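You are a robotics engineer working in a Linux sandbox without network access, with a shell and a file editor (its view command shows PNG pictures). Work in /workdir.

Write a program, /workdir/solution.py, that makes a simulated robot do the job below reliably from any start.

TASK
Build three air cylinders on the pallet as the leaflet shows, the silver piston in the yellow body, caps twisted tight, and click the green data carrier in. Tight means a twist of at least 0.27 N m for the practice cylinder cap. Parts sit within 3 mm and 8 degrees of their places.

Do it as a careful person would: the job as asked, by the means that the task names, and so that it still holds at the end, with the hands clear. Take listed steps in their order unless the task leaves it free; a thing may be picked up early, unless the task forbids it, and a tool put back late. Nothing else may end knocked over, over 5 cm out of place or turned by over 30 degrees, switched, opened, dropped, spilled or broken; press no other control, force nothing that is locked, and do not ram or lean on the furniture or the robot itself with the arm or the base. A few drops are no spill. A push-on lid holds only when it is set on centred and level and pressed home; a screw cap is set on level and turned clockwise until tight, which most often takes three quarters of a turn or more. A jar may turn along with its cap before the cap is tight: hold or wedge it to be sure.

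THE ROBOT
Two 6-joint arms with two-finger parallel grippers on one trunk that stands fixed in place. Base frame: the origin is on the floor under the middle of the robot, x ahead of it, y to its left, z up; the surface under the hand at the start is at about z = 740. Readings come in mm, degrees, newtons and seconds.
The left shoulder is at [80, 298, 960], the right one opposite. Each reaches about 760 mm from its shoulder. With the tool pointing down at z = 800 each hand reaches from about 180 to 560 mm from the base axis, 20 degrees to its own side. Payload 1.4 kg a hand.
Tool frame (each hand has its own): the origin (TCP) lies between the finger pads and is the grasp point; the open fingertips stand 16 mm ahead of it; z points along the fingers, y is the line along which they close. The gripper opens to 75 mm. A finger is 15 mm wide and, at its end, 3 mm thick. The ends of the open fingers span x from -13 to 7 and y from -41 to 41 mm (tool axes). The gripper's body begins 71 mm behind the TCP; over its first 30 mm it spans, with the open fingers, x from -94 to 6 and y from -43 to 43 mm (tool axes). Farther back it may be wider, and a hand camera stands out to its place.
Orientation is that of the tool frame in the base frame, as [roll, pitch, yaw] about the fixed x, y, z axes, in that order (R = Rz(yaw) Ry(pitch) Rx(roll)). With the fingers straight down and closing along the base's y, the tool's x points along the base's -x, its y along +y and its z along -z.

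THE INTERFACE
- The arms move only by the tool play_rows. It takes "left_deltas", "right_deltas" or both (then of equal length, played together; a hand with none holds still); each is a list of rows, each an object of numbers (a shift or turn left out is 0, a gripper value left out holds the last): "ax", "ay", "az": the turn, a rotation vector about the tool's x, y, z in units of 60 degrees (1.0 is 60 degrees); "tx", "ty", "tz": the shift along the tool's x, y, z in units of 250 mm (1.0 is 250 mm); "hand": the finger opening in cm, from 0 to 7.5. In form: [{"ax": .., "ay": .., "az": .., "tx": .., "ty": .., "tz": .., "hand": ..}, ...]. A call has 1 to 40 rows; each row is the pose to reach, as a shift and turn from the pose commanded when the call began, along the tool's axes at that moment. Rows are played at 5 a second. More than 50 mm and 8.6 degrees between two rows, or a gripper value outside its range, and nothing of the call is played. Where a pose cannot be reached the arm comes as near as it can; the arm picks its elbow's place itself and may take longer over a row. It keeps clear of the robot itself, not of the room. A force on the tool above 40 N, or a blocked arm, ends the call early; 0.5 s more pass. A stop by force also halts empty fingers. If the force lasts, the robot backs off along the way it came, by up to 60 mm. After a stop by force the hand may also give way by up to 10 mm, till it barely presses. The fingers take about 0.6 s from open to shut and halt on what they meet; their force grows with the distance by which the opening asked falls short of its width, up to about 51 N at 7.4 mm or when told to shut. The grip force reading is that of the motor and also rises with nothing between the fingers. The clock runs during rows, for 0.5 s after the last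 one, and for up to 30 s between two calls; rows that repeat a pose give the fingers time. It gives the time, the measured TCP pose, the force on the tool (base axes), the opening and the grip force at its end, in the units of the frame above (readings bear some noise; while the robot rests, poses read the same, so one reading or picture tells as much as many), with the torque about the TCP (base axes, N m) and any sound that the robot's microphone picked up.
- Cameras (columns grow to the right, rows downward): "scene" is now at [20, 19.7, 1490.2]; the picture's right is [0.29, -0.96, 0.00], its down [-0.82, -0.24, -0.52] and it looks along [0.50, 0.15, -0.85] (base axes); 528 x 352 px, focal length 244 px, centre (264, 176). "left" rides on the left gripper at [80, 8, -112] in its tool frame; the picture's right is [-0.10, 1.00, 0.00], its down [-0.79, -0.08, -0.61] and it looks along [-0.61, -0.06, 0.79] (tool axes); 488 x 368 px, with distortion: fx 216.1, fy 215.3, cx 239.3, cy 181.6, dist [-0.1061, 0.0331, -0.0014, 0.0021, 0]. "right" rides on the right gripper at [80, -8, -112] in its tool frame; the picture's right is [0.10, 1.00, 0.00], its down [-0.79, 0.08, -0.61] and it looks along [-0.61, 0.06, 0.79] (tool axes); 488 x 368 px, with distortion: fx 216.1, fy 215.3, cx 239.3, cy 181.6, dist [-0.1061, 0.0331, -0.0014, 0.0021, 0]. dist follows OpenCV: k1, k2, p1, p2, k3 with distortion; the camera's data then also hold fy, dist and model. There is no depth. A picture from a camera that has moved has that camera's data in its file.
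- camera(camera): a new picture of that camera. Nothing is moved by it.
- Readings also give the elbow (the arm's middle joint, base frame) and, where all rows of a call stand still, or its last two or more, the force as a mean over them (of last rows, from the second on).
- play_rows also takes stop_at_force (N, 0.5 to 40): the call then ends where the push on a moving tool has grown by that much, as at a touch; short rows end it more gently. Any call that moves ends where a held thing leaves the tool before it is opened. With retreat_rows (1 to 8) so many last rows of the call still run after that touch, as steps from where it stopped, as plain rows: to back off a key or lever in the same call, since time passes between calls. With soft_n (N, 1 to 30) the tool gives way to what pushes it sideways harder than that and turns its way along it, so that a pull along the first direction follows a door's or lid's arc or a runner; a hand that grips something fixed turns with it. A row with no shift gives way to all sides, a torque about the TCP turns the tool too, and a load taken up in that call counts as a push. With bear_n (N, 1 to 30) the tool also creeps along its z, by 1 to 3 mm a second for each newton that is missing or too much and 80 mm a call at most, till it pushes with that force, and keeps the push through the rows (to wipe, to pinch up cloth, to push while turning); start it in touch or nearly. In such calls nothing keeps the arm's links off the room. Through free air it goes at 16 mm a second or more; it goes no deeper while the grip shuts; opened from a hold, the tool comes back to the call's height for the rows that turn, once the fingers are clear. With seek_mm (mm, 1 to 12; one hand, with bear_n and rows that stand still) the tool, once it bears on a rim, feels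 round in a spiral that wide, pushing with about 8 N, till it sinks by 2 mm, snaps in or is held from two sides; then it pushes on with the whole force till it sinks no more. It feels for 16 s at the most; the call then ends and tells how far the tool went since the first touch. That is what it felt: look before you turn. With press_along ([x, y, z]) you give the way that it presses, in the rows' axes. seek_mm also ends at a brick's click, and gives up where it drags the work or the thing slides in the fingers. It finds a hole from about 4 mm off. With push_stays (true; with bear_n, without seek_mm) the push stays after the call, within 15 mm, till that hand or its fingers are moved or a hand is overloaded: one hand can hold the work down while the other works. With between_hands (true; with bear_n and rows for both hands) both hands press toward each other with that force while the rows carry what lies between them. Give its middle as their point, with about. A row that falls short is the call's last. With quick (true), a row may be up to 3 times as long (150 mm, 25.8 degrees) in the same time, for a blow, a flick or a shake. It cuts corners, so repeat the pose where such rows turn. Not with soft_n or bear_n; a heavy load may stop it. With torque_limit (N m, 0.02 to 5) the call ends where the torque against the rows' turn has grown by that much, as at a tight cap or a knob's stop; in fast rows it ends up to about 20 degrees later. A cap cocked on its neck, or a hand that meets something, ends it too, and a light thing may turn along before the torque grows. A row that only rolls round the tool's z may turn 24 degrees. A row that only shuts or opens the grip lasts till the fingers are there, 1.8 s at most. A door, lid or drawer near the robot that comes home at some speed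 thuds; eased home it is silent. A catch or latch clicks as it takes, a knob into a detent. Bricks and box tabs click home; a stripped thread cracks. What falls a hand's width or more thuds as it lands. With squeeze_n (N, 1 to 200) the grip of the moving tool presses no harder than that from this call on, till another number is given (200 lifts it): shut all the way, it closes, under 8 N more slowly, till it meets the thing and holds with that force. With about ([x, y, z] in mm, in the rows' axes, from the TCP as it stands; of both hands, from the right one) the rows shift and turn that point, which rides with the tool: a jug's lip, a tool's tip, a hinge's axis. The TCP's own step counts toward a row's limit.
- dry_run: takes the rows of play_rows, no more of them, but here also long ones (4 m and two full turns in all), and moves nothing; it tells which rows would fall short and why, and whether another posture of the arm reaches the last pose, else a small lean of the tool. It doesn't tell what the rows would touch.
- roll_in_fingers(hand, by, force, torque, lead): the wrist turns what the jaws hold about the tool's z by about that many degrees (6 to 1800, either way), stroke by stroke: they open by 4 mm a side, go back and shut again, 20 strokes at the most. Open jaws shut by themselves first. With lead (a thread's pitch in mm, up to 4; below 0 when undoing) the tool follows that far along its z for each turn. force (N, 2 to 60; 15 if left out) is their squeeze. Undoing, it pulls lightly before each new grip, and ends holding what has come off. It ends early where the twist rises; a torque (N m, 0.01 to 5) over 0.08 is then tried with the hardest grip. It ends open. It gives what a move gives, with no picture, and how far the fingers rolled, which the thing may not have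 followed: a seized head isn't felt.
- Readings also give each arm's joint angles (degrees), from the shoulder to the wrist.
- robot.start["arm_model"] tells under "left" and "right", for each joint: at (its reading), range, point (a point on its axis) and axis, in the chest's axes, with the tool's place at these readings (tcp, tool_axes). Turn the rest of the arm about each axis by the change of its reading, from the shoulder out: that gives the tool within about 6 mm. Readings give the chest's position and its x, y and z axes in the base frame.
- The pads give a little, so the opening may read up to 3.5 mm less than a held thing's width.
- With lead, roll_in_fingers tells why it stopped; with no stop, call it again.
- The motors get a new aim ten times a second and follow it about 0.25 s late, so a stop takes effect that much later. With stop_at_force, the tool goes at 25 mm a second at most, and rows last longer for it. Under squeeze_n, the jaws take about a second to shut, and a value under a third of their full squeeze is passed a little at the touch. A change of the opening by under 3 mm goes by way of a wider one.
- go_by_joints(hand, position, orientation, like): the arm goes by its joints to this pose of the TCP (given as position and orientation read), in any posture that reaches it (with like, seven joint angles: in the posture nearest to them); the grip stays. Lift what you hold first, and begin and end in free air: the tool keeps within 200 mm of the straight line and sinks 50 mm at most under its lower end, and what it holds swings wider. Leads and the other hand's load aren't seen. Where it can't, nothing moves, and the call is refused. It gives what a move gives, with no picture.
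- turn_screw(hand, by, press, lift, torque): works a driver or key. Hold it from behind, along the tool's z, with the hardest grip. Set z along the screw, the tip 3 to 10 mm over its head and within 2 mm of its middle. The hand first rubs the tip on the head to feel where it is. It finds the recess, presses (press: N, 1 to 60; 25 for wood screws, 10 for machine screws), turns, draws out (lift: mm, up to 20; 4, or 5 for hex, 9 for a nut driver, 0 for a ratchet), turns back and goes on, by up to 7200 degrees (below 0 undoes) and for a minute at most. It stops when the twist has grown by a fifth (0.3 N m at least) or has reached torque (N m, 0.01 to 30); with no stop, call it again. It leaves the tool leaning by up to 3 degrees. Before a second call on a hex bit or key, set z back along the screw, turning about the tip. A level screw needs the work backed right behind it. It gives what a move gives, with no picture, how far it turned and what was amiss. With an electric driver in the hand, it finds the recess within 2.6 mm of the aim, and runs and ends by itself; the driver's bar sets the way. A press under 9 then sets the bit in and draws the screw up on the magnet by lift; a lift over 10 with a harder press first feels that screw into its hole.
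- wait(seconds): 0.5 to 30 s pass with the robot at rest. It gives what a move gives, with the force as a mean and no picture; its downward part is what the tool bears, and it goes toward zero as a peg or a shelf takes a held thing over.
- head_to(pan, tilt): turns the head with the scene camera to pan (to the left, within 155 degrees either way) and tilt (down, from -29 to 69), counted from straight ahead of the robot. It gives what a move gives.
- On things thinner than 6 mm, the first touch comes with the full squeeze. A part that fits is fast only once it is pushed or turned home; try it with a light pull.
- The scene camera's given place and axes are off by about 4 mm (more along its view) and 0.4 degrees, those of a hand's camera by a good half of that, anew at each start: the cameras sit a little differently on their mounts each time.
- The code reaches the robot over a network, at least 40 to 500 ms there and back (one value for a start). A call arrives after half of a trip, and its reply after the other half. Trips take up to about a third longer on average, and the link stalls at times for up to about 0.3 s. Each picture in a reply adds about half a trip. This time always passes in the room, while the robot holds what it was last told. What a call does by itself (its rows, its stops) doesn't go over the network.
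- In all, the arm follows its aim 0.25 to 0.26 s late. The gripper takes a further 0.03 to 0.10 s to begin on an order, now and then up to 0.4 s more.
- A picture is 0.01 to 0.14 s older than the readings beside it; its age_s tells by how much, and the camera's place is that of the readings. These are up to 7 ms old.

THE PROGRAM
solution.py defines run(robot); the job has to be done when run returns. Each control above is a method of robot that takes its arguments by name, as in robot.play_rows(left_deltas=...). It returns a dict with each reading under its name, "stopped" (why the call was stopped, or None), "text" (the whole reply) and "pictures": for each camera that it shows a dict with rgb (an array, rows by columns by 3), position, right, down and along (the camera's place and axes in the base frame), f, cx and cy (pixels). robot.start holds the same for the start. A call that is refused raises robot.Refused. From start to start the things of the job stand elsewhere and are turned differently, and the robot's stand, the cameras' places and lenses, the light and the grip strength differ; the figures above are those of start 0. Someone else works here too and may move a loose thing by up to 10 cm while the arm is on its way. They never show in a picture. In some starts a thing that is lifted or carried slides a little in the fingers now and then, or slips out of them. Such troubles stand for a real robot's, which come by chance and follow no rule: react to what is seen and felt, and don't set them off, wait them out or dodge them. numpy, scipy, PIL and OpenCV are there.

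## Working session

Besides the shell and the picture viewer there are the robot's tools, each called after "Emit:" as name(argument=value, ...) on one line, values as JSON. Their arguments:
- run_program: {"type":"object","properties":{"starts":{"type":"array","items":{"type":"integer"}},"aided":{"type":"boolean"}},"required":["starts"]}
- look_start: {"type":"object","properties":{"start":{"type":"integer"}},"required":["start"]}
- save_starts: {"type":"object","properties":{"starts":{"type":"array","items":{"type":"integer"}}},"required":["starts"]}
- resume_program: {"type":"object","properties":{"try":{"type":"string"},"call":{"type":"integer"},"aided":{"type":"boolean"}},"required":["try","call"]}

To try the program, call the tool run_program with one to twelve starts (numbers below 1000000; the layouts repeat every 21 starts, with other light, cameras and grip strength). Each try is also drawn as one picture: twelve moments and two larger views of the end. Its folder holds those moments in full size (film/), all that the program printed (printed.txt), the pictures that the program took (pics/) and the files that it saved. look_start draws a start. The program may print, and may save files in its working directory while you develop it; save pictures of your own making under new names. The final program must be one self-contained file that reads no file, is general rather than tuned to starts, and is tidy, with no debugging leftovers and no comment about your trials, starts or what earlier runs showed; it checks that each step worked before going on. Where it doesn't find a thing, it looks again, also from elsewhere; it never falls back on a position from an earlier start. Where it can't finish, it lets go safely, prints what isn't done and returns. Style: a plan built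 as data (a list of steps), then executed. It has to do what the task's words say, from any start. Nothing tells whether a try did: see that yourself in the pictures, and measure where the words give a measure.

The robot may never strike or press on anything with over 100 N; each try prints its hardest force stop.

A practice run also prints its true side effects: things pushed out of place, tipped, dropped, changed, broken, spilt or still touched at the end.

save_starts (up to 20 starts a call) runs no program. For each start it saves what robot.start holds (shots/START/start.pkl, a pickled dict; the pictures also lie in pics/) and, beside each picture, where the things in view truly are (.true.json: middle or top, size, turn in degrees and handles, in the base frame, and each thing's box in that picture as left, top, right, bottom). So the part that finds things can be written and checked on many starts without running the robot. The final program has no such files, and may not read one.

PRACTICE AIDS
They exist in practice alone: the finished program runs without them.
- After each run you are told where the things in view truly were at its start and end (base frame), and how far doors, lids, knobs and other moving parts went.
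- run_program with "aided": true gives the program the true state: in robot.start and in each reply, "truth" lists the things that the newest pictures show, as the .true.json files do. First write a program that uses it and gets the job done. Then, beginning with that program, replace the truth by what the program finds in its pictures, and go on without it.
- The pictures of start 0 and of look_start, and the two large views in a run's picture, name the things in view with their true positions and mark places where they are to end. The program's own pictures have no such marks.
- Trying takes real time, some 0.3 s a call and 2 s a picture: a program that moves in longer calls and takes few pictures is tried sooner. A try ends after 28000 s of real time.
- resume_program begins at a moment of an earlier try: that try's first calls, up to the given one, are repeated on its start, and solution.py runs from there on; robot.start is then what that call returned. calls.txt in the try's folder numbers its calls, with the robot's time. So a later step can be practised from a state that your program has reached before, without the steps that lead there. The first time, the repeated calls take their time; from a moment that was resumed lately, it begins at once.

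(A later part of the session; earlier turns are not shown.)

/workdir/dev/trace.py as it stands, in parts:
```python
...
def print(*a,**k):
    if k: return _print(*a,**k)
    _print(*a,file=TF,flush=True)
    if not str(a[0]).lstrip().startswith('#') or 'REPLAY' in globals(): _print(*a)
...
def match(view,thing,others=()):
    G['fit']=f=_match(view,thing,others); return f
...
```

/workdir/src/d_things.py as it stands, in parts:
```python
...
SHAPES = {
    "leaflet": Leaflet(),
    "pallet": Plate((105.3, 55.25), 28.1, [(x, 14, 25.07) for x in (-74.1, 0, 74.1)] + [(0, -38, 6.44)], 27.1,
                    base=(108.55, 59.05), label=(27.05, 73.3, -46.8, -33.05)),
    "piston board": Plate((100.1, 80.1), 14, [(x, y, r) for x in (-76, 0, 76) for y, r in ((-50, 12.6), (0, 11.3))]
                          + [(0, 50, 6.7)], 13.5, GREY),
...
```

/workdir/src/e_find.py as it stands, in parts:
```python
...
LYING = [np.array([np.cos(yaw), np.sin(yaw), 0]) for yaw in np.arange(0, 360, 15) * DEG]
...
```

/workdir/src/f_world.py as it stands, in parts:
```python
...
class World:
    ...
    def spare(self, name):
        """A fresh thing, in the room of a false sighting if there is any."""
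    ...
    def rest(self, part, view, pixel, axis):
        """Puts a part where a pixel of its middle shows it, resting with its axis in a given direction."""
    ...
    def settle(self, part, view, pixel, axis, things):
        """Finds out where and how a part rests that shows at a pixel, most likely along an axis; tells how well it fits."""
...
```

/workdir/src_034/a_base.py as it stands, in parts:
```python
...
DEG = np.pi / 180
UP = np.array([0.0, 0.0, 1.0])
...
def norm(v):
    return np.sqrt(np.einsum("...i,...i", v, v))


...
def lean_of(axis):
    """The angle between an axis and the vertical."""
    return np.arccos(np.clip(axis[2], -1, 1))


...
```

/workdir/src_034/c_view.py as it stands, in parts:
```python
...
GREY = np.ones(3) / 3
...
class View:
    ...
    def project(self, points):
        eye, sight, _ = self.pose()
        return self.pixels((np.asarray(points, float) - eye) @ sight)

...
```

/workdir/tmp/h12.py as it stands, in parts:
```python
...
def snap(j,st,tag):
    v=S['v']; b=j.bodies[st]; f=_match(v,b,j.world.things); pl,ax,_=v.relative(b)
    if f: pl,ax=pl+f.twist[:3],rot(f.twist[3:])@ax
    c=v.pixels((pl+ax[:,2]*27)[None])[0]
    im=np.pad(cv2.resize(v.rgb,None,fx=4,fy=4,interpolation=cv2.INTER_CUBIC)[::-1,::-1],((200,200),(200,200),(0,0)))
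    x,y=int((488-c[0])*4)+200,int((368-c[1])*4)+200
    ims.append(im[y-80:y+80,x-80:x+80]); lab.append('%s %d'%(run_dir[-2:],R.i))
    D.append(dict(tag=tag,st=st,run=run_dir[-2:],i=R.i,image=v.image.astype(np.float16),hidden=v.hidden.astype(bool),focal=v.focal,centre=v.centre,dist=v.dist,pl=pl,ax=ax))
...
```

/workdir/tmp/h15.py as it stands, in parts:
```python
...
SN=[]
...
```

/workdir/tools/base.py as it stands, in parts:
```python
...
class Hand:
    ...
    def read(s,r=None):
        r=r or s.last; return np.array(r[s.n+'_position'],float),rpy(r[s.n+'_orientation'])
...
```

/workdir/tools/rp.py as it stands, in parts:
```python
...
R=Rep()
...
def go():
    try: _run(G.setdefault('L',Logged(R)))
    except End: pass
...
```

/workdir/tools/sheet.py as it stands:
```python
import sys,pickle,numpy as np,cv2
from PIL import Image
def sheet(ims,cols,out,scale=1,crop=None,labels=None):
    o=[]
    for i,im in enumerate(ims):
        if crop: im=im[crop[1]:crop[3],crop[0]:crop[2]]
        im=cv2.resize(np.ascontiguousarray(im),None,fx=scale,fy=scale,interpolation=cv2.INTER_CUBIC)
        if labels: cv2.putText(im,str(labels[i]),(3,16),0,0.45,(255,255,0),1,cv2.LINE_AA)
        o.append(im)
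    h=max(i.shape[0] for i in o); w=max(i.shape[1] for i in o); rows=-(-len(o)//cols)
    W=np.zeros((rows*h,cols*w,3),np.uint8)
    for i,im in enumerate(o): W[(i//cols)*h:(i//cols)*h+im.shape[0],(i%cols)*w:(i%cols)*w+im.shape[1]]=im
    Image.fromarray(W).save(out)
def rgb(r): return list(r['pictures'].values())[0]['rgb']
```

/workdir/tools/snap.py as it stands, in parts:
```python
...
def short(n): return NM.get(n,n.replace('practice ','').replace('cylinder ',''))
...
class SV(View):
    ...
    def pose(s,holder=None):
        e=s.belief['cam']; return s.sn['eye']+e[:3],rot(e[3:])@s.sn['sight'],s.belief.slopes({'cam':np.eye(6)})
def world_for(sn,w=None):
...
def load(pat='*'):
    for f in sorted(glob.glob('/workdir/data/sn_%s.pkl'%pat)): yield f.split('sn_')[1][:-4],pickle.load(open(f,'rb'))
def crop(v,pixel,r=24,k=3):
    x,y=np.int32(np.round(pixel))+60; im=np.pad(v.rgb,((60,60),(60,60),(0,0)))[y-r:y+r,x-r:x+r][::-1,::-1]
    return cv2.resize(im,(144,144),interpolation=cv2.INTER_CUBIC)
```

```bash
cd /workdir && for s in 96 97 98; do echo == $s; awk '/click_carrier/{f=1} f' runs/035_start$s/trace.txt | cut -c1-220 | head -34; done
```

```text
== 96
#799 click_carrier cpu 164
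  #807 take carrier [ 645.9 -136.8  750. ] r yaw+1 tilt30 c7.7 ASIDE lean 0
  #827   held [ 5.7  0.  26. ] w 18.5 q0.92 n56 s0 [ 0.2  0.2 -0. ] true [648.0, -142.0] z[803.0, 822.0] tilt 0 yaw 34.0 est-true [-3.   4.4  0.7]
  #840 set aside carrier [379.4  -2.1 750. ]
  #848 take carrier [380.1  -2.1 750. ] l yaw-43 tilt15 c-29.8 lean 0
  #863   held [ 3.3 -0.  27.9] w 18.8 none true [384.0, -7.0] z[805.0, 824.0] tilt 1 yaw 76.0 est-true [-4.   4.8  0.6]
  #865 FUMBLE carrier [387.2  -8.2 848.1]
  #866 heard thud
click_carrier - test drop
#869 click_carrier cpu 175
  #874 NOT tracked cap  none true [585.0, 456.0] z[762.0, 774.0] tilt 0 yaw -91.0 est-true [-2.3  4.6  0. ]
  #884 NOT tracked cap  none true [583.0, 304.0] z[762.0, 774.0] tilt 0 yaw -91.0 est-true [-3.1  5.1  0. ]
  #896 NOT tracked spring  none true [649.0, 45.0] z[740.0, 760.0] tilt 0 yaw 123.0 est-true [2.6 4.3 0. ]
  #896 take carrier [367.3   9.8 749.5] r yaw+134 tilt35 c7.0 ASIDE lean 90
  #916   held [-9.4  0.  22. ] w 18.8 q0.60 n104 s1 [-0.3  1.   0.1] true [372.0, 1.0] z[799.0, 827.0] tilt 90 yaw 47.0 est-true [-6.   6.9  0.3]
  #922 NOT tracked black piston  q0.12 n14 s4 [6.5 3.6 0.5] true [387.0, 129.0] z[730.0, 767.0] tilt 106 yaw -166.0 est-true [-3.4  5.4  0.3]
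  #926   sink carrier at rim [-300.5  -65.1] from -16.4 to [-318.5  -61.5  -26.1] err [ 1.5  0.  -2.4]
  #929 set aside carrier [ 328.3 -122.8  750. ]
  #946 NOT tracked carrier  none true [335.0, -125.0] z[740.0, 760.0] tilt 180 yaw -86.0 est-true [-2.9  4.8  0. ]
  #946 NOT tracked spring  q0.25 n14 s4 [-0.4 -7.9 -1.2] true [310.0, -16.0] z[740.0, 760.0] tilt 180 yaw 174.0 est-true [-4.3  4.2  0. ]
  #946 NOT tracked black piston  none true [387.0, 129.0] z[730.0, 767.0] tilt 106 yaw -166.0 est-true [-3.4  5.4  0.3]
  #1000 NOT tracked black piston  none no truth
  #1050 take carrier [ 331.1 -119.6  750. ] l yaw-57 tilt15 c-4.8 lean 0
  #1054 NOT tracked carrier  q0.38 n37 s1 [-0.3 -0.4 -0.3] true [335.0, -125.0] z[740.0, 760.0] tilt 180 yaw -86.0 est-true [-3.8  5.5 -0. ]
  #1067   held [ 3.3 -0.  27.4] w 18.5 none true [335.0, -123.0] z[800.0, 819.0] tilt 179 yaw -89.0 est-true [-4.1  4.8 -0. ]
  #1074 carry_to left yaw -19 tilt 14
  #1087   sink carrier at rim [0.1 0.3] from 4.3 to [0.6 0.4 0.3] err [-0.1  0.2  0.3]
click_carrier - the carrier does not click
  #1100 NOT tracked spring  q0.60 n24 s4 [6.3 2.9 3.5] true [649.0, 45.0] z[740.0, 760.0] tilt 0 yaw 123.0 est-true [-3.8  3.2  0. ]
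  #1100 NOT tracked spring  q0.01 n40 s0 [-0.   0.1  0.1] true [310.0, -16.0] z[740.0, 760.0] tilt 180 yaw 174.0 est-true [  20.5 -102.2    0. ]
  #1107 set aside carrier [374.9   0.2 750. ]
#1107 look_around cpu 232
  #1194 survey [('cap', (580, 309), 5.8), ('cap', (583, 461), 5.1), ('spring', (645, 49), 3.7), ('spring', (306, -12), 3.4), ('white body', (577, 544), 2.7), ('black piston', (384, 135), 2.0, 'LYING'), ('carrier', (375, 
#1194 click_carrier cpu 262
== 97
#848 click_carrier cpu 161
  #854 take carrier [614.5  98.2 750. ] l yaw-5 tilt35 c2.6 ASIDE lean 0
  #869   held [ 9.6  0.  26.2] w 18.7 none true [611.0, 97.0] z[801.0, 820.0] tilt 1 yaw 145.0 est-true [1.8 0.1 0.6]
  #883 set aside carrier [363.3   3.6 750. ]
  #886 take carrier [362.9   4.7 750. ] l yaw-44 tilt10 c-30.0 lean 0
  #907   held [ 2.6 -0.  30. ] w 18.7 none true [360.0, 5.0] z[805.0, 825.0] tilt 1 yaw 106.0 est-true [ 1.2  0.7 -0.1]
  #909 FUMBLE carrier [369.2  -1.6 848.2]
  #910 heard thud
click_carrier - test drop
#913 click_carrier cpu 178
  #977 NOT tracked spring  none true [596.0, 180.0] z[740.0, 760.0] tilt 0 yaw 46.0 est-true [0.7 0.9 0. ]
  #977 take carrier [343.5  22.9 750. ] l yaw-89 tilt45 c-29.0 ASIDE lean 180
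  #998   held [-7.6  0.   8.7] w 18.7 none true [340.0, 24.0] z[807.0, 826.0] tilt 180 yaw -15.0 est-true [0.8 0.  0.6]
  #1008   sink carrier at rim [-94.4 -97. ] from -6.9 to [-103.5  -93.8  -14.9] err [-0.7 -0.1 -0.8]
  #1011 set aside carrier [331.  124.2 750.4]
  #1018 NOT tracked spring  none true [297.0, -40.0] z[740.0, 760.0] tilt 180 yaw -42.0 est-true [ 0.5 -0.6  0. ]
  #1018 NOT tracked spring  none true [596.0, 180.0] z[740.0, 760.0] tilt 0 yaw 46.0 est-true [0.5 0.1 0. ]
  #1018 take carrier [332.5 126.4 749.5] l yaw-51 tilt-20 c5.3 ASIDE lean 90
  #1036   held [11.7 -0.  16.5] w 18.9 none true [335.0, 122.0] z[803.0, 831.0] tilt 90 yaw 40.0 est-true [-1.5  4.3 -0.4]
  #1046   sink carrier at rim [ -36.4 -199.5] from -17.6 to [ -49.2 -193.1  -26.9] err [-2.2 -0.6 -4.6]
  #1049 set aside carrier [363.5   3.1 750. ]
  #1052 take carrier [357.9   8.9 750. ] l yaw-44 tilt45 c-29.3 ASIDE lean 180
  #1070   held [-9.4  0.   7.9] w 18.6 none true [356.0, 9.0] z[808.0, 828.0] tilt 180 yaw 13.0 est-true [0.9 0.3 0. ]
  #1080   sink carrier at rim [ -95.7 -101.3] from -5.6 to [-103.9  -97.5  -13.8] err [-0.4 -0.2 -0.6]
  #1083 set aside carrier [329.6 120.7 751.6]
  #1090 NOT tracked spring  none true [297.0, -40.0] z[740.0, 760.0] tilt 180 yaw -42.0 est-true [-0.7  4.5 -0. ]
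  #1090 NOT tracked spring  none true [596.0, 180.0] z[740.0, 760.0] tilt 0 yaw 46.0 est-true [1.3 0.  0. ]
  #1090 take carrier [329.1 121.2 749.5] l yaw-51 tilt-20 c5.3 ASIDE lean 90
  #1107   held [11.9 -0.  16.4] w 18.9 none true [330.0, 118.0] z[802.0, 830.0] tilt 90 yaw 39.0 est-true [-1.4  3.8 -0.9]
  #1117   sink carrier at rim [ -36.9 -198.9] from -17.1 to [ -50.1 -192.3  -27.3] err [-1.5  0.3 -4.1]
  #1120 set aside carrier [362.9   4.1 750. ]
  #1123 take carrier [360.2   8.1 750. ] l yaw-44 tilt45 c-29.3 ASIDE lean 180
  #1137   held [-9.6  0.   8. ] w 18.6 none true [359.0, 6.0] z[808.0, 828.0] tilt 180 yaw 12.0 est-true [1.7 0.5 0.1]
  #1147   sink carrier at rim [-97.1 -99.6] from -6.8 to [-105.3  -95.7  -13.9] err [ 0.2 -0.5  0.3]
== 98
#1462 click_carrier cpu 375
  #1468 take carrier [564.6  50.9 750. ] l yaw-26 tilt20 c0.6 lean 0
  #1495   held [ 1.9 -0.  26.2] w 18.8 none true [571.0, 50.0] z[806.0, 826.0] tilt 1 yaw 73.0 est-true [-8.   1.1  0.4]
  #1497 FUMBLE carrier [525.5  69.3 843.2]
click_carrier - test drop
#1501 click_carrier cpu 380
  #1506 NOT tracked cap  none true [584.0, 431.0] z[762.0, 774.0] tilt 0 yaw -95.0 est-true [-8.9  0.6  0. ]
  #1511 NOT tracked cap  none true [571.0, 280.0] z[762.0, 774.0] tilt 0 yaw -95.0 est-true [-8.4  0.8  0. ]
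  #1516 NOT tracked cap  none true [571.0, 280.0] z[762.0, 774.0] tilt 0 yaw -95.0 est-true [-8.4  0.8  0. ]
  #1531 take carrier [493.7 119.3 749.5] l yaw-91 tilt15 c5.2 ASIDE lean 90
  #1539 NOT tracked carrier  q0.40 n36 s0 [-0.2 -0.   0.2] true [502.0, 118.0] z[736.0, 764.0] tilt 90 yaw 3.0 est-true [-8.3  1.7 -0.5]
  #1553 NOT tracked carrier  q0.40 n36 s0 [-0.1  0.   0.3] true [502.0, 118.0] z[736.0, 764.0] tilt 90 yaw 3.0 est-true [-8.3  1.7 -0.5]
  #1560   SLID carrier [-1.7  0.  -0.2] q0.74 n12 s5 [0.2 1.7 0.9] true [500.0, 118.0] z[800.0, 828.0] tilt 92 yaw -2.0 est-true [-7.7  2.4  0.1]
  #1560   held [ 9.5  0.  10.1] w 18.8 none true [500.0, 118.0] z[800.0, 828.0] tilt 92 yaw -2.0 est-true [-7.9  2.   0.5]
  #1570   sink carrier at rim [  11.  -103.9] from -9.6 to [   3.3 -102.5  -17.7] err [-1.1 -0.1  0.3]
  #1573 set aside carrier [364.  -78.3 750.1]
  #1581 NOT tracked spring  none true [353.0, -304.0] z[736.0, 764.0] tilt 90 yaw 87.0 est-true [173.   -0.2   0. ]
  #1581 take carrier [365.3 -79.1 749.5] r yaw-48 tilt-20 c6.9 ASIDE lean 90
  #1599   held [11.9  0.  17.1] w 18.8 none true [371.0, -80.0] z[799.0, 827.0] tilt 90 yaw 41.0 est-true [-8.2 -0.1 -0.3]
  #1609   sink carrier at rim [-94.2 -32.4] from -18.4 to [-109.   -30.7  -25.8] err [1.2 1.5 0.7]
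  #1612 set aside carrier [360.7 -80.6 750. ]
  #1615 NOT tracked carrier  q0.40 n73 s5 [-2.6  4.6  5.2] true [382.0, -74.0] z[736.0, 764.0] tilt 90 yaw 124.0 est-true [-21.3  -6.6   0. ]
  #1615 NOT tracked black piston  none true [406.0, 186.0] z[740.0, 768.0] tilt 0 yaw -80.0 est-true [-8.5  0.9 -0.5]
  #1627 NOT tracked black piston  none true [406.0, 186.0] z[740.0, 768.0] tilt 0 yaw -80.0 est-true [-8.5  0.9 -0.5]
  #1627 take carrier [373.8 -73.2 749.5] r yaw+33 tilt-20 c6.7 ASIDE lean 90
  #1658   held [11.  -0.  14.7] w 18.8 q0.89 n158 s1 [ 0.3  0.6 -0.2] true [382.0, -75.0] z[797.0, 824.0] tilt 90 yaw 123.0 est-true [-8.   1.9 -1. ]
  #1669   sink carrier at rim [-94.5 -33.9] from -18.0 to [-109.3  -32.5  -25.7] err [1.9 0.9 0.8]
  #1672 set aside carrier [361.9 -82.  750. ]
  #1675 NOT tracked carrier  q0.37 n73 s4 [-1.6  4.   4.4] true [382.0, -76.0] z[736.0, 764.0] tilt 90 yaw 125.0 est-true [-20.1  -6.    0. ]
  #1675 NOT tracked black piston  none true [406.0, 186.0] z[740.0, 768.0] tilt 0 yaw -80.0 est-true [-8.5  0.9 -0.5]
  #1681 NOT tracked carrier  q0.27 n66 s5 [-5.7  3.   3.5] true [382.0, -76.0] z[736.0, 764.0] tilt 90 yaw 125.0 est-true [-20.1  -6.    0. ]
  #1687 NOT tracked black piston  none true [406.0, 186.0] z[740.0, 768.0] tilt 0 yaw -80.0 est-true [-8.5  0.9 -0.5]
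  #1687 take carrier [373.2 -74.4 749.5] r yaw+34 tilt-20 c6.6 ASIDE lean 90
  #1704   held [11.9 -0.  16.5] w 18.8 q0.89 n168 s0 [ 0.  -0.1  0.2] true [394.0, -67.0] z[791.0, 820.0] tilt 87 yaw 127.0 est-true [-8.1  1.7 -0.3]
```

```bash
cd /workdir && awk '/drop_in silver/{f=1} /drop_in spring/{f=0} f' runs/035_start98/trace.txt | cut -c1-200 | head -50; cat tools/rp.py; cat tmp/h6.py
```

```text
#324 drop_in silver piston yellow cpu 88
  #329 take silver piston [ 378.8 -270.9  753.5] r yaw+5 tilt5 c-4.9 lean 0
  #342   held [ 1.1 -0.1 32.6] w 8.2 q0.82 n109 s0 [-0.1  0.2 -0. ] true [388.0, -272.0] z[807.0, 835.0] tilt 1 yaw 168.0 est-true [-8.9  0.4  0. ]
  #344 FUMBLE silver piston [ 369.7 -272.5  857.7]
  #345 heard thud
drop_in silver piston yellow - test drop
#348 drop_in silver piston yellow cpu 95
  #355 NOT tracked cap  none true [584.0, 431.0] z[762.0, 774.0] tilt 0 yaw -95.0 est-true [-10.6   0.6   0. ]
  #360 NOT tracked cap  none true [571.0, 280.0] z[762.0, 774.0] tilt 0 yaw -95.0 est-true [-8.4  0.4  0. ]
  #365 NOT tracked cap  none true [571.0, 280.0] z[762.0, 774.0] tilt 0 yaw -95.0 est-true [-8.4  0.4  0. ]
  #370 NOT tracked spring  none true [399.0, -79.0] z[740.0, 760.0] tilt 0 yaw -49.0 est-true [-8.4 -0.5  0. ]
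  #380 NOT tracked cap  none true [584.0, 431.0] z[762.0, 774.0] tilt 0 yaw -95.0 est-true [-9.1  0.8  0. ]
  #407 NOT tracked spring  none true [458.0, -312.0] z[740.0, 760.0] tilt 0 yaw 126.0 est-true [66.7  7.2 -0. ]
  #437 take silver piston [ 452.3 -311.4  753.5] r yaw-2 tilt5 c-4.9 lean 0
  #453 NOT tracked silver piston  q0.40 n57 s2 [ 0.5 -0.2  0. ] true [234.0, -284.0] z[733.0, 763.0] tilt 103 yaw 54.0 est-true [217.7 -27.6   5.5]
drop_in silver piston yellow - the fingers shut to 19 mm, which is not the part's width
#458 look_around cpu 125
  #492 NOT tracked cap  none true [584.0, 431.0] z[762.0, 774.0] tilt 0 yaw -95.0 est-true [-9.2  0.9  0. ]
  #544 survey [('cap', (569, 356), 7.5), ('cap', (575, 432), 6.5), ('cap', (563, 280), 6.1), ('black piston', (397, 187), 5.9), ('carrier', (564, 50), 5.5), ('spring', (449, -310), 5.1), ('white body'
#544 drop_in silver piston yellow cpu 158
  #556 NOT tracked cap  none true [571.0, 280.0] z[762.0, 774.0] tilt 0 yaw -95.0 est-true [-8.3  0.5  0. ]
  #561 NOT tracked cap  none true [571.0, 280.0] z[762.0, 774.0] tilt 0 yaw -95.0 est-true [-8.3  0.5  0. ]
  #566 NOT tracked spring  none true [458.0, -311.0] z[740.0, 760.0] tilt 0 yaw 125.0 est-true [-67.7 231.1   0. ]
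  #576 NOT tracked cap  none true [584.0, 431.0] z[762.0, 774.0] tilt 0 yaw -95.0 est-true [-9.1  0.5  0. ]
  #596 NOT tracked cap  none true [571.0, 280.0] z[762.0, 774.0] tilt 0 yaw -95.0 est-true [-8.   0.5  0. ]
  #611 NOT tracked cap  none true [571.0, 280.0] z[762.0, 774.0] tilt 0 yaw -95.0 est-true [-8.   0.5  0. ]
  #616 NOT tracked cap  none true [584.0, 431.0] z[762.0, 774.0] tilt 0 yaw -95.0 est-true [-9.   0.7  0. ]
  #621 NOT tracked spring  none true [458.0, -311.0] z[740.0, 760.0] tilt 0 yaw 125.0 est-true [-67.8 231.    0. ]
  #647 NOT tracked spring  none true [534.0, -305.0] z[740.0, 760.0] tilt 0 yaw -82.0 est-true [-9.1  1.2  0. ]
  #647 NOT tracked spring  none true [534.0, -305.0] z[740.0, 760.0] tilt 0 yaw -82.0 est-true [-9.1  1.2  0. ]
  #652 NOT tracked spring  none true [534.0, -305.0] z[740.0, 760.0] tilt 0 yaw -82.0 est-true [-9.1  1.2  0. ]
  #677 take silver piston [ 452.9 -309.9  753.5] r yaw-1 tilt5 c-4.9 lean 0
drop_in silver piston yellow - the fingers shut to 19 mm, which is not the part's width
#700 drop_in silver piston yellow cpu 200
  #712 NOT tracked cap  none true [571.0, 280.0] z[762.0, 774.0] tilt 0 yaw -95.0 est-true [-8.1  0.5  0. ]
  #717 NOT tracked cap  none true [571.0, 280.0] z[762.0, 774.0] tilt 0 yaw -95.0 est-true [-8.1  0.5  0. ]
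  #722 NOT tracked spring  none true [458.0, -310.0] z[740.0, 760.0] tilt 0 yaw 124.0 est-true [-67.5 230.3   0. ]
  #732 NOT tracked cap  none true [584.0, 431.0] z[762.0, 774.0] tilt 0 yaw -95.0 est-true [-9.3  0.9  0. ]
  #759 NOT tracked spring  none true [458.0, -310.0] z[740.0, 760.0] tilt 0 yaw 124.0 est-true [67.4  5.2 -0. ]
  #789 NOT tracked carrier  none true [573.0, 50.0] z[740.0, 759.0] tilt 0 yaw 73.0 est-true [-9.   0.2  0. ]
  #789 take silver piston [389.9 -78.7 753.5] r yaw+34 tilt5 c-4.9 lean 0
drop_in silver piston yellow - the fingers shut to 19 mm, which is not the part's width
#802 look_around cpu 231
  #836 NOT tracked cap  none true [584.0, 431.0] z[762.0, 774.0] tilt 0 yaw -95.0 est-true [-9.4  0.8  0. ]
  #888 survey [('cap', (569, 356), 7.5), ('cap', (575, 432), 6.4), ('cap', (562, 280), 6.2), ('black piston', (397, 187), 5.9), ('carrier', (564, 50), 5.6), ('white body', (371, 325), 5.0), ('spring',
#888 drop_in silver piston yellow cpu 262
  #895 NOT tracked cap  none true [584.0, 431.0] z[762.0, 774.0] tilt 0 yaw -95.0 est-true [-8.5  0.6  0. ]
  #900 NOT tracked cap  none true [571.0, 280.0] z[762.0, 774.0] tilt 0 yaw -95.0 est-true [-8.7 -0.2  0. ]
  #905 NOT tracked cap  none true [571.0, 280.0] z[762.0, 774.0] tilt 0 yaw -95.0 est-true [-8.7 -0.2  0. ]
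  #910 NOT tracked spring  none no truth
"""replay: python tools/rp.py RUN [hookfile]; runs src (or the run's own copy) against the log"""
import sys,pickle,glob,os
run_dir=glob.glob('/workdir/runs/%s*'%sys.argv[1])[0]
LOG=pickle.load(open(run_dir+'/log.pkl','rb'))
import cv2
_P=sorted(glob.glob(run_dir+'/pics/*.png'),key=lambda f:int(os.path.basename(f).split('_')[0]))[3:]
PIC=dict(zip([i for i,l in enumerate(LOG) if l[0]=='camera'],_P))
def picture(i):
    n=LOG[i][1]['camera']; p=LOG[i][2]['pictures'][n]; assert n in PIC[i]
    return dict(p,rgb=cv2.imread(PIC[i])[...,::-1].copy()) if p['rgb'] is None else p
own=run_dir+'/solution.py'
src=open(own).read() if os.path.exists(own) and not os.environ.get('NEW') else ''.join(open(f).read() for f in sorted(glob.glob('/workdir/src/*.py')))+open('/workdir/dev/trace.py').read()
os.chdir('/workdir/tmp'); REPLAY=1
exec(compile(src,'solution.py','exec'))
sys.path.insert(0,'/workdir/tools')
from sheet import sheet
class End(BaseException): pass
class Rep:
    class Refused(Exception): pass
    def __init__(s): s.start=LOG[0][2]; s.i=0; s.stop=len(LOG)-1
    def __getattr__(s,name):
        def call(**kw):
            s.i+=1
            if s.i>s.stop or LOG[s.i][0]!=name: print('replay ends at',s.i); raise End()
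            r=LOG[s.i][2]
            if isinstance(r,tuple): raise s.Refused(r[1])
            return dict(r,pictures={kw['camera']:picture(s.i)}) if name=='camera' else r
        return call
R=Rep()
def overlay(view,things,others=(),k=3):
    im=cv2.resize(view.rgb,None,fx=k,fy=k,interpolation=cv2.INTER_CUBIC)
    for t in things:
        p,a,_=view.relative(t)
        if p[2]<20: continue
        e=visible_edges(view,t,p,a,others)
        if len(e.points)==0: continue
        for u in e.in_picture(view,p,a)[0]:
            if sample(view.hidden,u[None])[0]<.1: cv2.circle(im,tuple(int(v) for v in (u+.5)*k),1,(255,0,255),-1)
    return im[::-1,::-1]
def go():
    try: _run(G.setdefault('L',Logged(R)))
    except End: pass
if len(sys.argv)>2: exec(open('/workdir/'+sys.argv[2]).read())
else: go()
A,B=eval(os.environ['AT'])
S={};ims=[];lab=[]
def hv(h,p,w):
    S['w']=h.world; S['p']=p
    if R.i>=A: print('hover',p.name,p.middle(),W_(w),file=sys.stderr)
wrapm(Hands,'hover',hv)
_call=Arm.call
def call(a,control,**k):
    r=_call(a,control,**k)
    if R.i>=A and 'w' in S:
        pl,ax=a.true_pose(); pts=hand_points(a.width)[0]@ax.T+pl
        gaps={t.name:round(float(t.gap(pts).min())) for t in S['w'].things if not t.holder and t.gap(pts).min()<20}
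        print(R.i,a.name[0],len(k.get(a.name+'_deltas',[])),'tip',a.at(TIP),'q',a.q/DEG,'F',r[a.name+'_contact_force'],'w',a.width,gaps,r['stopped'] or '',file=sys.stderr)
    return r
Arm.call=call
def tk(r,w,v,p,*k):
    if R.i>=A:
        print(R.i,'track',p.name,r,fit_(),true_of(p) if hasattr(p.shape,'hold') else '',file=sys.stderr)
        im=np.pad(overlay(v,w.things,w.things,3),((200,200),(200,200),(0,0)))
        c=v.pixels(v.relative(p)[0][None])[0]; x,y=np.clip([int((488-c[0])*3),int((368-c[1])*3)],0,[1464,1104])+200
        ims.append(im[y-200:y+160,x-180:x+180]); lab.append('%d'%R.i)
wrapm(World,'track',after=tk); wrapm(World,'track_held',after=tk)
R.stop=B
import io,contextlib
with contextlib.redirect_stdout(io.StringIO()): go()
if ims: sheet(ims[:12],4,'t%s.png'%run_dir[-2:],labels=lab)
```

```bash
cd /workdir && cat > tmp/c1.py <<'E'
import sys
want={'035_start97':[977,1014,1018,1024,1052],'035_start98':[1531,1581,1627],'035_start96':[896,946,1050]}
E
cat tmp/h15.py; cat tools/snap.py; cat tools/sheet.py
```

```text
# snapshots of all observe() calls
SN=[]
_obs=World.observe
def obs(w,v):
    r=_obs(w,v)
    if v.arm:
        i=len(G['L'].log)-1
        while LOG[i][0]!='camera': i-=1
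        eye,sight,sl=v.pose()
        fx=[t for t in w.fixtures[1:] if t.known]
        SN.append(dict(i=i,file=PIC[i],pic=dict(LOG[i][2]['pictures'][v.arm.name],rgb=None),eye=eye,sight=sight,cov=w.belief.spread(sl),hidden=np.packbits(v.hidden>0),
            things=[(t.name,*t.pose(),bool(t.holder) or t.seat is not None) for t in w.things if t in w.fixtures or t.holder or t.seat is not None],left=dict(w.left),truth=G['L'].truth,
            seen=[(t.name,*t.pose(),t.sightings) for t in r],caller=sys._getframe(1).f_code.co_name))
    return r
World.observe=obs
def stop(*a): raise End()
Job.set_cap=stop
import io,contextlib
with contextlib.redirect_stdout(io.StringIO()): go()
pickle.dump(SN,open('/workdir/data/sn_%s.pkl'%os.path.basename(run_dir),'wb'))
print(run_dir,len(SN),R.i)
"""offline worlds from snapshots; exec this"""
import sys,pickle,glob,os
SRC=os.environ.get('SRC','src')
exec(compile(''.join(open(f).read() for f in sorted(glob.glob('/workdir/%s/*.py'%SRC))),'solution.py','exec'))
sys.path.insert(0,'/workdir/tools')
from sheet import sheet
np.set_printoptions(legacy='1.25',precision=2,suppress=True,linewidth=220)
NM={'practice pallet':'pallet','cylinder shell board':'shell board','piston and spring board':'piston board','practice cylinder cap':'cap','data carrier':'carrier','practice spring':'spring'}
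def short(n): return NM.get(n,n.replace('practice ','').replace('cylinder ',''))
class Dummy: name='x'; parked=False
class SV(View):
    def __init__(s,sn,belief):
        s.sn=sn; belief.put('cam',np.zeros(6),sn['cov'])
        View.__init__(s,dict(sn['pic'],rgb=cv2.imread(sn['file'])[...,::-1].copy()),belief,Dummy())
    def hide_gripper(s): s.hidden=np.unpackbits(s.sn['hidden']).reshape(s.hidden.shape).astype(np.float32)
    def pose(s,holder=None):
        e=s.belief['cam']; return s.sn['eye']+e[:3],rot(e[3:])@s.sn['sight'],s.belief.slopes({'cam':np.eye(6)})
def world_for(sn,w=None):
    if w is None:
        w=World.__new__(World); w.belief=Belief(); w.arms=[]
        w.fixtures=[Thing(w.belief,n) for n in ("leaflet","pallet","piston board","shell board")]
        w.pallet,w.parts,w.letdowns,w.fallen=w.fixtures[1],[],[],set()
    w.left=dict(sn['left'])
    for p in w.parts:
        if p.seat is not None: p.known=False
    for name,place,axes,taken in sn['things']:
        t=next((f for f in w.fixtures if f.name==name),None)
        if t is None: t=w.spare(name); t.seat=np.zeros(3)
        t.put(place,axes,[.3,.3,.05,0,0,0])
    w.find_fixture=lambda *a:None
    return w,SV(sn,w.belief)
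def load(pat='*'):
    for f in sorted(glob.glob('/workdir/data/sn_%s.pkl'%pat)): yield f.split('sn_')[1][:-4],pickle.load(open(f,'rb'))
def crop(v,pixel,r=24,k=3):
    x,y=np.int32(np.round(pixel))+60; im=np.pad(v.rgb,((60,60),(60,60),(0,0)))[y-r:y+r,x-r:x+r][::-1,::-1]
    return cv2.resize(im,(144,144),interpolation=cv2.INTER_CUBIC)
import sys,pickle,numpy as np,cv2
from PIL import Image
def sheet(ims,cols,out,scale=1,crop=None,labels=None):
    o=[]
    for i,im in enumerate(ims):
        if crop: im=im[crop[1]:crop[3],crop[0]:crop[2]]
        im=cv2.resize(np.ascontiguousarray(im),None,fx=scale,fy=scale,interpolation=cv2.INTER_CUBIC)
        if labels: cv2.putText(im,str(labels[i]),(3,16),0,0.45,(255,255,0),1,cv2.LINE_AA)
        o.append(im)
    h=max(i.shape[0] for i in o); w=max(i.shape[1] for i in o); rows=-(-len(o)//cols)
    W=np.zeros((rows*h,cols*w,3),np.uint8)
    for i,im in enumerate(o): W[(i//cols)*h:(i//cols)*h+im.shape[0],(i%cols)*w:(i%cols)*w+im.shape[1]]=im
    Image.fromarray(W).save(out)
def rgb(r): return list(r['pictures'].values())[0]['rgb']
```

```bash
cd /workdir && export OPENBLAS_NUM_THREADS=1 && cat > tmp/h16.py <<'E'
exec(open('/workdir/tmp/h15.py').read().replace("Job.set_cap=stop","").replace("data/sn_","data/dr_").split("import io,contextlib")[0])
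R.stop=min(R.stop,int(os.environ['STOP']))
import io,contextlib
with contextlib.redirect_stdout(io.StringIO()): go()
pickle.dump(SN,open('/workdir/data/sn_%s.pkl'%os.path.basename(run_dir),'wb'))
print(run_dir,len(SN),R.i)
E
(STOP=1130 timeout 560 python tools/rp.py 035_start97 tmp/h16.py & STOP=1700 timeout 560 python tools/rp.py 035_start98 tmp/h16.py; wait) 2>&1 | tail -5
```

```text
/workdir/runs/035_start97 73 1131
/workdir/runs/035_start98 184 1701
```

```bash
cd /workdir && export OPENBLAS_NUM_THREADS=1 && cat > tmp/c2.py <<'E'
exec(open('/workdir/tools/snap.py').read())
ims=[];lab=[]
for run,SN in load('035*'):
    for sn in SN:
        for t in sn['truth']:
            if short(t['name']) in ('carrier','silver piston') and t['tilt']>60 and t['foot_top_z'][0]<745:
                w,v=world_for(sn); c=np.array(t['centre'],float); d=norm(c-sn['eye'])
                off=np.array([-8.5,.8,0]) if '98' in run else np.zeros(3)
                px=v.project(c+off)
                if d<(230 if 'carr' in t['name'] else 330) and 10<px[0]<478 and 10<px[1]<358 and v.hidden[int(px[1]),int(px[0])]==0:
                    ims.append(crop(v,px,r=int(5500/d))); lab.append('%s %d t%d'%(run[-2:],sn['i'],t['tilt'])); print(lab[-1],short(t['name']),c,t['yaw'],round(d),[(s[0],s[1],s[2][:,2]) for s in sn['seen'] if norm(s[1]-c)<35])
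sheet(ims[:40],8,'/workdir/tmp/c2.png',labels=lab)
E
python tmp/c2.py | cut -c1-200
```

```text
97 977 t180 carrier [342.  23. 750.] -16.0 200 [('carrier', array([343.47,  22.94, 760.  ]), array([ 0.,  0., -1.]))]
97 1018 t90 carrier [334. 123. 750.] 41.0 204 [('carrier', array([327.54, 135.04, 749.5 ]), array([ 0.5 , -0.87,  0.  ]))]
97 1052 t180 carrier [356.   8. 750.] 13.0 198 [('carrier', array([357.82,   8.94, 760.  ]), array([ 0.,  0., -1.]))]
97 1090 t90 carrier [330. 117. 750.] 42.0 206 [('carrier', array([324.15, 129.8 , 749.5 ]), array([ 0.5 , -0.87,  0.  ]))]
97 1123 t180 carrier [359.   8. 750.] 12.0 200 [('carrier', array([360.13,   8.16, 760.  ]), array([ 0.,  0., -1.]))]
98 1531 t90 carrier [502. 118. 750.] 3.0 183 [('carrier', array([493.65, 129.2 , 749.5 ]), array([-0., -1.,  0.]))]
98 1581 t103 silver piston [ 234. -284.  748.] 54.0 325 [('silver piston', array([ 213.9 , -278.11,  751.15]), array([ 0.97,  0.  , -0.25]))]
98 1581 t90 carrier [373. -79. 750.] 39.0 213 [('carrier', array([356.7 , -74.06, 749.5 ]), array([ 0.87, -0.5 ,  0.  ]))]
98 1615 t90 carrier [382. -74. 750.] 124.0 213 [('carrier', array([385.2 , -66.39, 749.5 ]), array([-0.87, -0.5 ,  0.  ]))]
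98 1621 t90 carrier [382. -74. 750.] 124.0 205 [('carrier', array([364.68, -78.2 , 749.5 ]), array([0.87, 0.5 , 0.  ]))]
98 1627 t90 carrier [382. -74. 750.] 124.0 203 [('carrier', array([365.16, -78.21, 749.5 ]), array([0.87, 0.5 , 0.  ]))]
98 1675 t90 carrier [382. -76. 750.] 125.0 212 [('carrier', array([384.99, -67.52, 749.5 ]), array([-0.87, -0.5 ,  0.  ]))]
98 1681 t90 carrier [382. -76. 750.] 125.0 205 [('carrier', array([385.1 , -67.35, 749.5 ]), array([-0.87, -0.5 ,  0.  ]))]
98 1687 t90 carrier [382. -76. 750.] 125.0 186 [('carrier', array([364.73, -79.34, 749.5 ]), array([0.87, 0.5 , 0.  ]))]
```

View /workdir/tmp/c2.png

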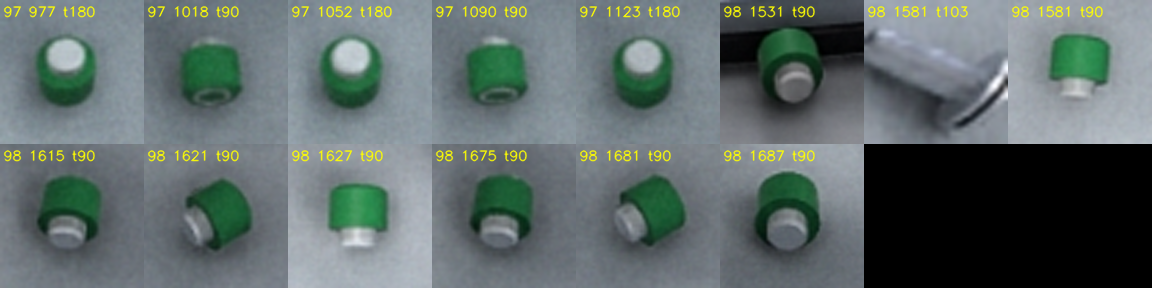

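```bash
cd /workdir && export OPENBLAS_NUM_THREADS=1 && cat > tmp/c3.py <<'E'
exec(open('/workdir/tools/snap.py').read())
import copy
base=SHAPES['carrier']
def test(label):
  out=[]
  for run,SN in list(load('035*'))+list(load('034*'))[:8]:
    for sn in SN:
        for t in sn['truth']:
            if short(t['name'])=='carrier' and t['foot_top_z'][0]<755:
                w,v=world_for(sn); c=np.array(t['centre'],float); d=norm(c-sn['eye']); w.fallen={'carrier'}
                off=np.array([-8.5,.8,0]) if '98' in run and '035' in run else np.zeros(3)
                px=v.project(c+off)
                if d<(330 if t['tilt']>20 else 230) and 10<px[0]<478 and 10<px[1]<358 and v.hidden[int(px[1]),int(px[0])]==0:
                    p=w.spare('carrier'); q=w.settle(p,v,px,UP,[x for x in w.things if x is not p]); a=p.pose()[1][:,2]
                    out.append('%s %d d%d t%d yaw%d: q%.2f lean %d dir %d'%(run[-2:],sn['i'],d,t['tilt'],t['yaw'],q,lean_of(a)/DEG,np.arctan2(a[1],a[0])/DEG))
  return out
A=test('old')
SHAPES['carrier']=replace(base,drums=base.drums+[(5.9,0.3,6.4,GREY)]); B=test('pin')
for a,b in zip(A,B): print(a,'|',b.split(':')[1])
E
python tmp/c3.py | cut -c1-200
```

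```text
97 854 d184 t0 yaw146: q0.91 lean 0 dir 0 |  q0.80 lean 0 dir 0
97 886 d203 t0 yaw106: q0.92 lean 0 dir 0 |  q0.87 lean 0 dir 0
97 933 d316 t180 yaw-16: q0.86 lean 180 dir 0 |  q0.65 lean 0 dir 0
97 977 d199 t180 yaw-16: q0.85 lean 180 dir 0 |  q0.63 lean 0 dir 0
97 1018 d204 t90 yaw41: q0.83 lean 89 dir -59 |  q0.70 lean 89 dir 119
97 1052 d198 t180 yaw13: q0.86 lean 180 dir 0 |  q0.66 lean 0 dir 0
97 1090 d205 t90 yaw42: q0.83 lean 89 dir -59 |  q0.72 lean 89 dir 119
97 1123 d200 t180 yaw12: q0.88 lean 180 dir 0 |  q0.66 lean 0 dir 0
98 1468 d200 t0 yaw73: q0.93 lean 0 dir 0 |  q0.84 lean 0 dir 0
98 1531 d182 t90 yaw3: q0.60 lean 89 dir -90 |  q0.45 lean 0 dir 0
98 1581 d212 t90 yaw39: q0.72 lean 89 dir -30 |  q0.67 lean 89 dir -30
98 1615 d213 t90 yaw124: q0.86 lean 89 dir 29 |  q0.80 lean 89 dir 29
98 1621 d205 t90 yaw124: q0.86 lean 89 dir 29 |  q0.69 lean 89 dir 29
98 1627 d203 t90 yaw124: q0.63 lean 89 dir 29 |  q0.69 lean 89 dir 29
98 1675 d212 t90 yaw125: q0.84 lean 89 dir 29 |  q0.80 lean 89 dir 29
98 1681 d205 t90 yaw125: q0.84 lean 89 dir 29 |  q0.75 lean 89 dir 29
98 1687 d185 t90 yaw125: q0.74 lean 89 dir 29 |  q0.74 lean 89 dir 29
84 345 d216 t0 yaw161: q0.90 lean 0 dir 0 |  q0.82 lean 0 dir 0
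84 461 d213 t0 yaw161: q0.91 lean 0 dir 0 |  q0.84 lean 0 dir 0
84 1211 d215 t0 yaw161: q0.92 lean 0 dir 0 |  q0.84 lean 0 dir 0
84 1309 d215 t0 yaw161: q0.90 lean 0 dir 0 |  q0.83 lean 0 dir 0
85 93 d161 t0 yaw-71: q0.83 lean 0 dir 0 |  q0.81 lean 0 dir 0
87 325 d162 t0 yaw-91: q0.88 lean 0 dir 0 |  q0.85 lean 0 dir 0
88 439 d208 t0 yaw138: q0.88 lean 0 dir 0 |  q0.88 lean 0 dir 0
88 531 d210 t0 yaw138: q0.85 lean 0 dir 0 |  q0.78 lean 0 dir 0
88 672 d215 t0 yaw138: q0.93 lean 0 dir 0 |  q0.84 lean 0 dir 0
89 261 d177 t0 yaw-20: q0.87 lean 0 dir 0 |  q0.87 lean 0 dir 0
89 854 d221 t0 yaw-20: q0.89 lean 0 dir 0 |  q0.82 lean 0 dir 0
89 931 d205 t0 yaw-20: q0.89 lean 0 dir 0 |  q0.89 lean 0 dir 0
89 1066 d207 t0 yaw-20: q0.90 lean 0 dir 0 |  q0.83 lean 0 dir 0
89 1092 d168 t0 yaw-20: q0.85 lean 0 dir 0 |  q0.75 lean 0 dir 0
89 1415 d181 t0 yaw-20: q0.89 lean 0 dir 0 |  q0.80 lean 0 dir 0
89 1425 d198 t0 yaw-20: q0.90 lean 0 dir 0 |  q0.90 lean 0 dir 0
91 305 d216 t0 yaw-112: q0.94 lean 0 dir 0 |  q0.84 lean 0 dir 0
```

```bash
cd /workdir && export OPENBLAS_NUM_THREADS=1 && cat > tmp/c4.py <<'E'
exec(open('/workdir/tools/snap.py').read())
for run,SN in list(load('035*')):
    for sn in SN:
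        for t in sn['truth']:
            if short(t['name'])=='carrier' and t['foot_top_z'][0]<755 and t['tilt']>20:
                w,v=world_for(sn); c=np.array(t['centre'],float); d=norm(c-sn['eye']); w.fallen={'carrier'}
                off=np.array([-8.5,.8,0]) if '98' in run and '035' in run else np.zeros(3)
                px=v.project(c+off)
                if d<330 and 10<px[0]<478 and 10<px[1]<358 and v.hidden[int(px[1]),int(px[0])]==0:
                    p=w.spare('carrier'); o=[]
                    for ax in [UP,-UP]+LYING[::2]:
                        w.rest(p,v,px,ax); f=match(v,p,[])
                        if f: o.append((f.quality,f.count,f.surprise,'U' if ax[2]>.5 else 'D' if ax[2]<-.5 else round(np.arctan2(ax[1],ax[0])/DEG)))
                    print(run[-2:],sn['i'],t['tilt'],(t['yaw']+90)%360-0,(t['yaw']-90),['%s q%.2f n%d s%.0f'%(x[3],*x[:3]) for x in sorted(o,key=lambda x:-x[0]*x[1]**.5)[:5]])
E
python tmp/c4.py | cut -c1-200
```

```text
97 933 180 74.0 -106.0 ['U q0.65 n73 s0', 'D q0.86 n36 s0', '-60 q0.74 n31 s0', '-90 q0.72 n30 s0', '120 q0.45 n73 s0']
97 977 180 74.0 -106.0 ['U q0.67 n73 s0', 'D q0.85 n36 s0', '-60 q0.71 n30 s1', '-30 q0.63 n31 s1', '120 q0.39 n73 s2']
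97 1018 90 131.0 -49.0 ['120 q0.70 n73 s2', '150 q0.70 n73 s5', '-60 q0.84 n30 s2', '-30 q0.79 n30 s4', 'D q0.71 n36 s0']
97 1052 180 103.0 -77.0 ['U q0.66 n73 s0', 'D q0.86 n36 s0', '-60 q0.66 n30 s1', '-30 q0.59 n31 s1', '150 q0.37 n73 s0']
97 1090 90 132.0 -48.0 ['120 q0.73 n73 s3', '150 q0.72 n73 s5', '90 q0.69 n73 s24', '-60 q0.84 n31 s3', '-30 q0.81 n30 s5']
97 1123 180 102.0 -78.0 ['U q0.66 n73 s0', 'D q0.88 n36 s0', '-60 q0.72 n30 s1', '-30 q0.64 n31 s1', '120 q0.35 n73 s1']
98 1531 90 93.0 -87.0 ['90 q0.55 n73 s0', '120 q0.53 n73 s9', '60 q0.47 n73 s7', '-90 q0.60 n36 s0', '-60 q0.56 n36 s7']
98 1581 90 129.0 -51.0 ['-30 q0.74 n30 s5', '-60 q0.66 n35 s1', '120 q0.45 n62 s3', '-90 q0.55 n35 s16', '150 q0.40 n61 s6']
98 1615 90 214.0 34.0 ['30 q0.86 n30 s0', '-150 q0.52 n73 s1', '60 q0.78 n30 s7', '-120 q0.50 n73 s9', 'D q0.63 n36 s0']
98 1621 90 214.0 34.0 ['-150 q0.59 n73 s1', '-120 q0.57 n73 s10', '30 q0.86 n30 s0', '60 q0.77 n30 s6', '-60 q0.45 n73 s1']
98 1627 90 214.0 34.0 ['30 q0.64 n35 s0', '0 q0.60 n36 s14', '60 q0.58 n36 s7', '-150 q0.44 n62 s2', '-120 q0.39 n62 s9']
98 1675 90 215.0 35.0 ['30 q0.84 n30 s0', '-150 q0.51 n73 s1', '60 q0.79 n30 s7', '-120 q0.50 n73 s9', '180 q0.44 n73 s14']
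98 1681 90 215.0 35.0 ['30 q0.84 n30 s0', '-150 q0.53 n73 s1', '-120 q0.52 n73 s9', '60 q0.77 n30 s6', '0 q0.72 n30 s12']
98 1687 90 215.0 35.0 ['30 q0.74 n36 s0', '-150 q0.52 n73 s0', '-120 q0.50 n73 s10', '60 q0.70 n36 s9', '180 q0.46 n73 s10']
```

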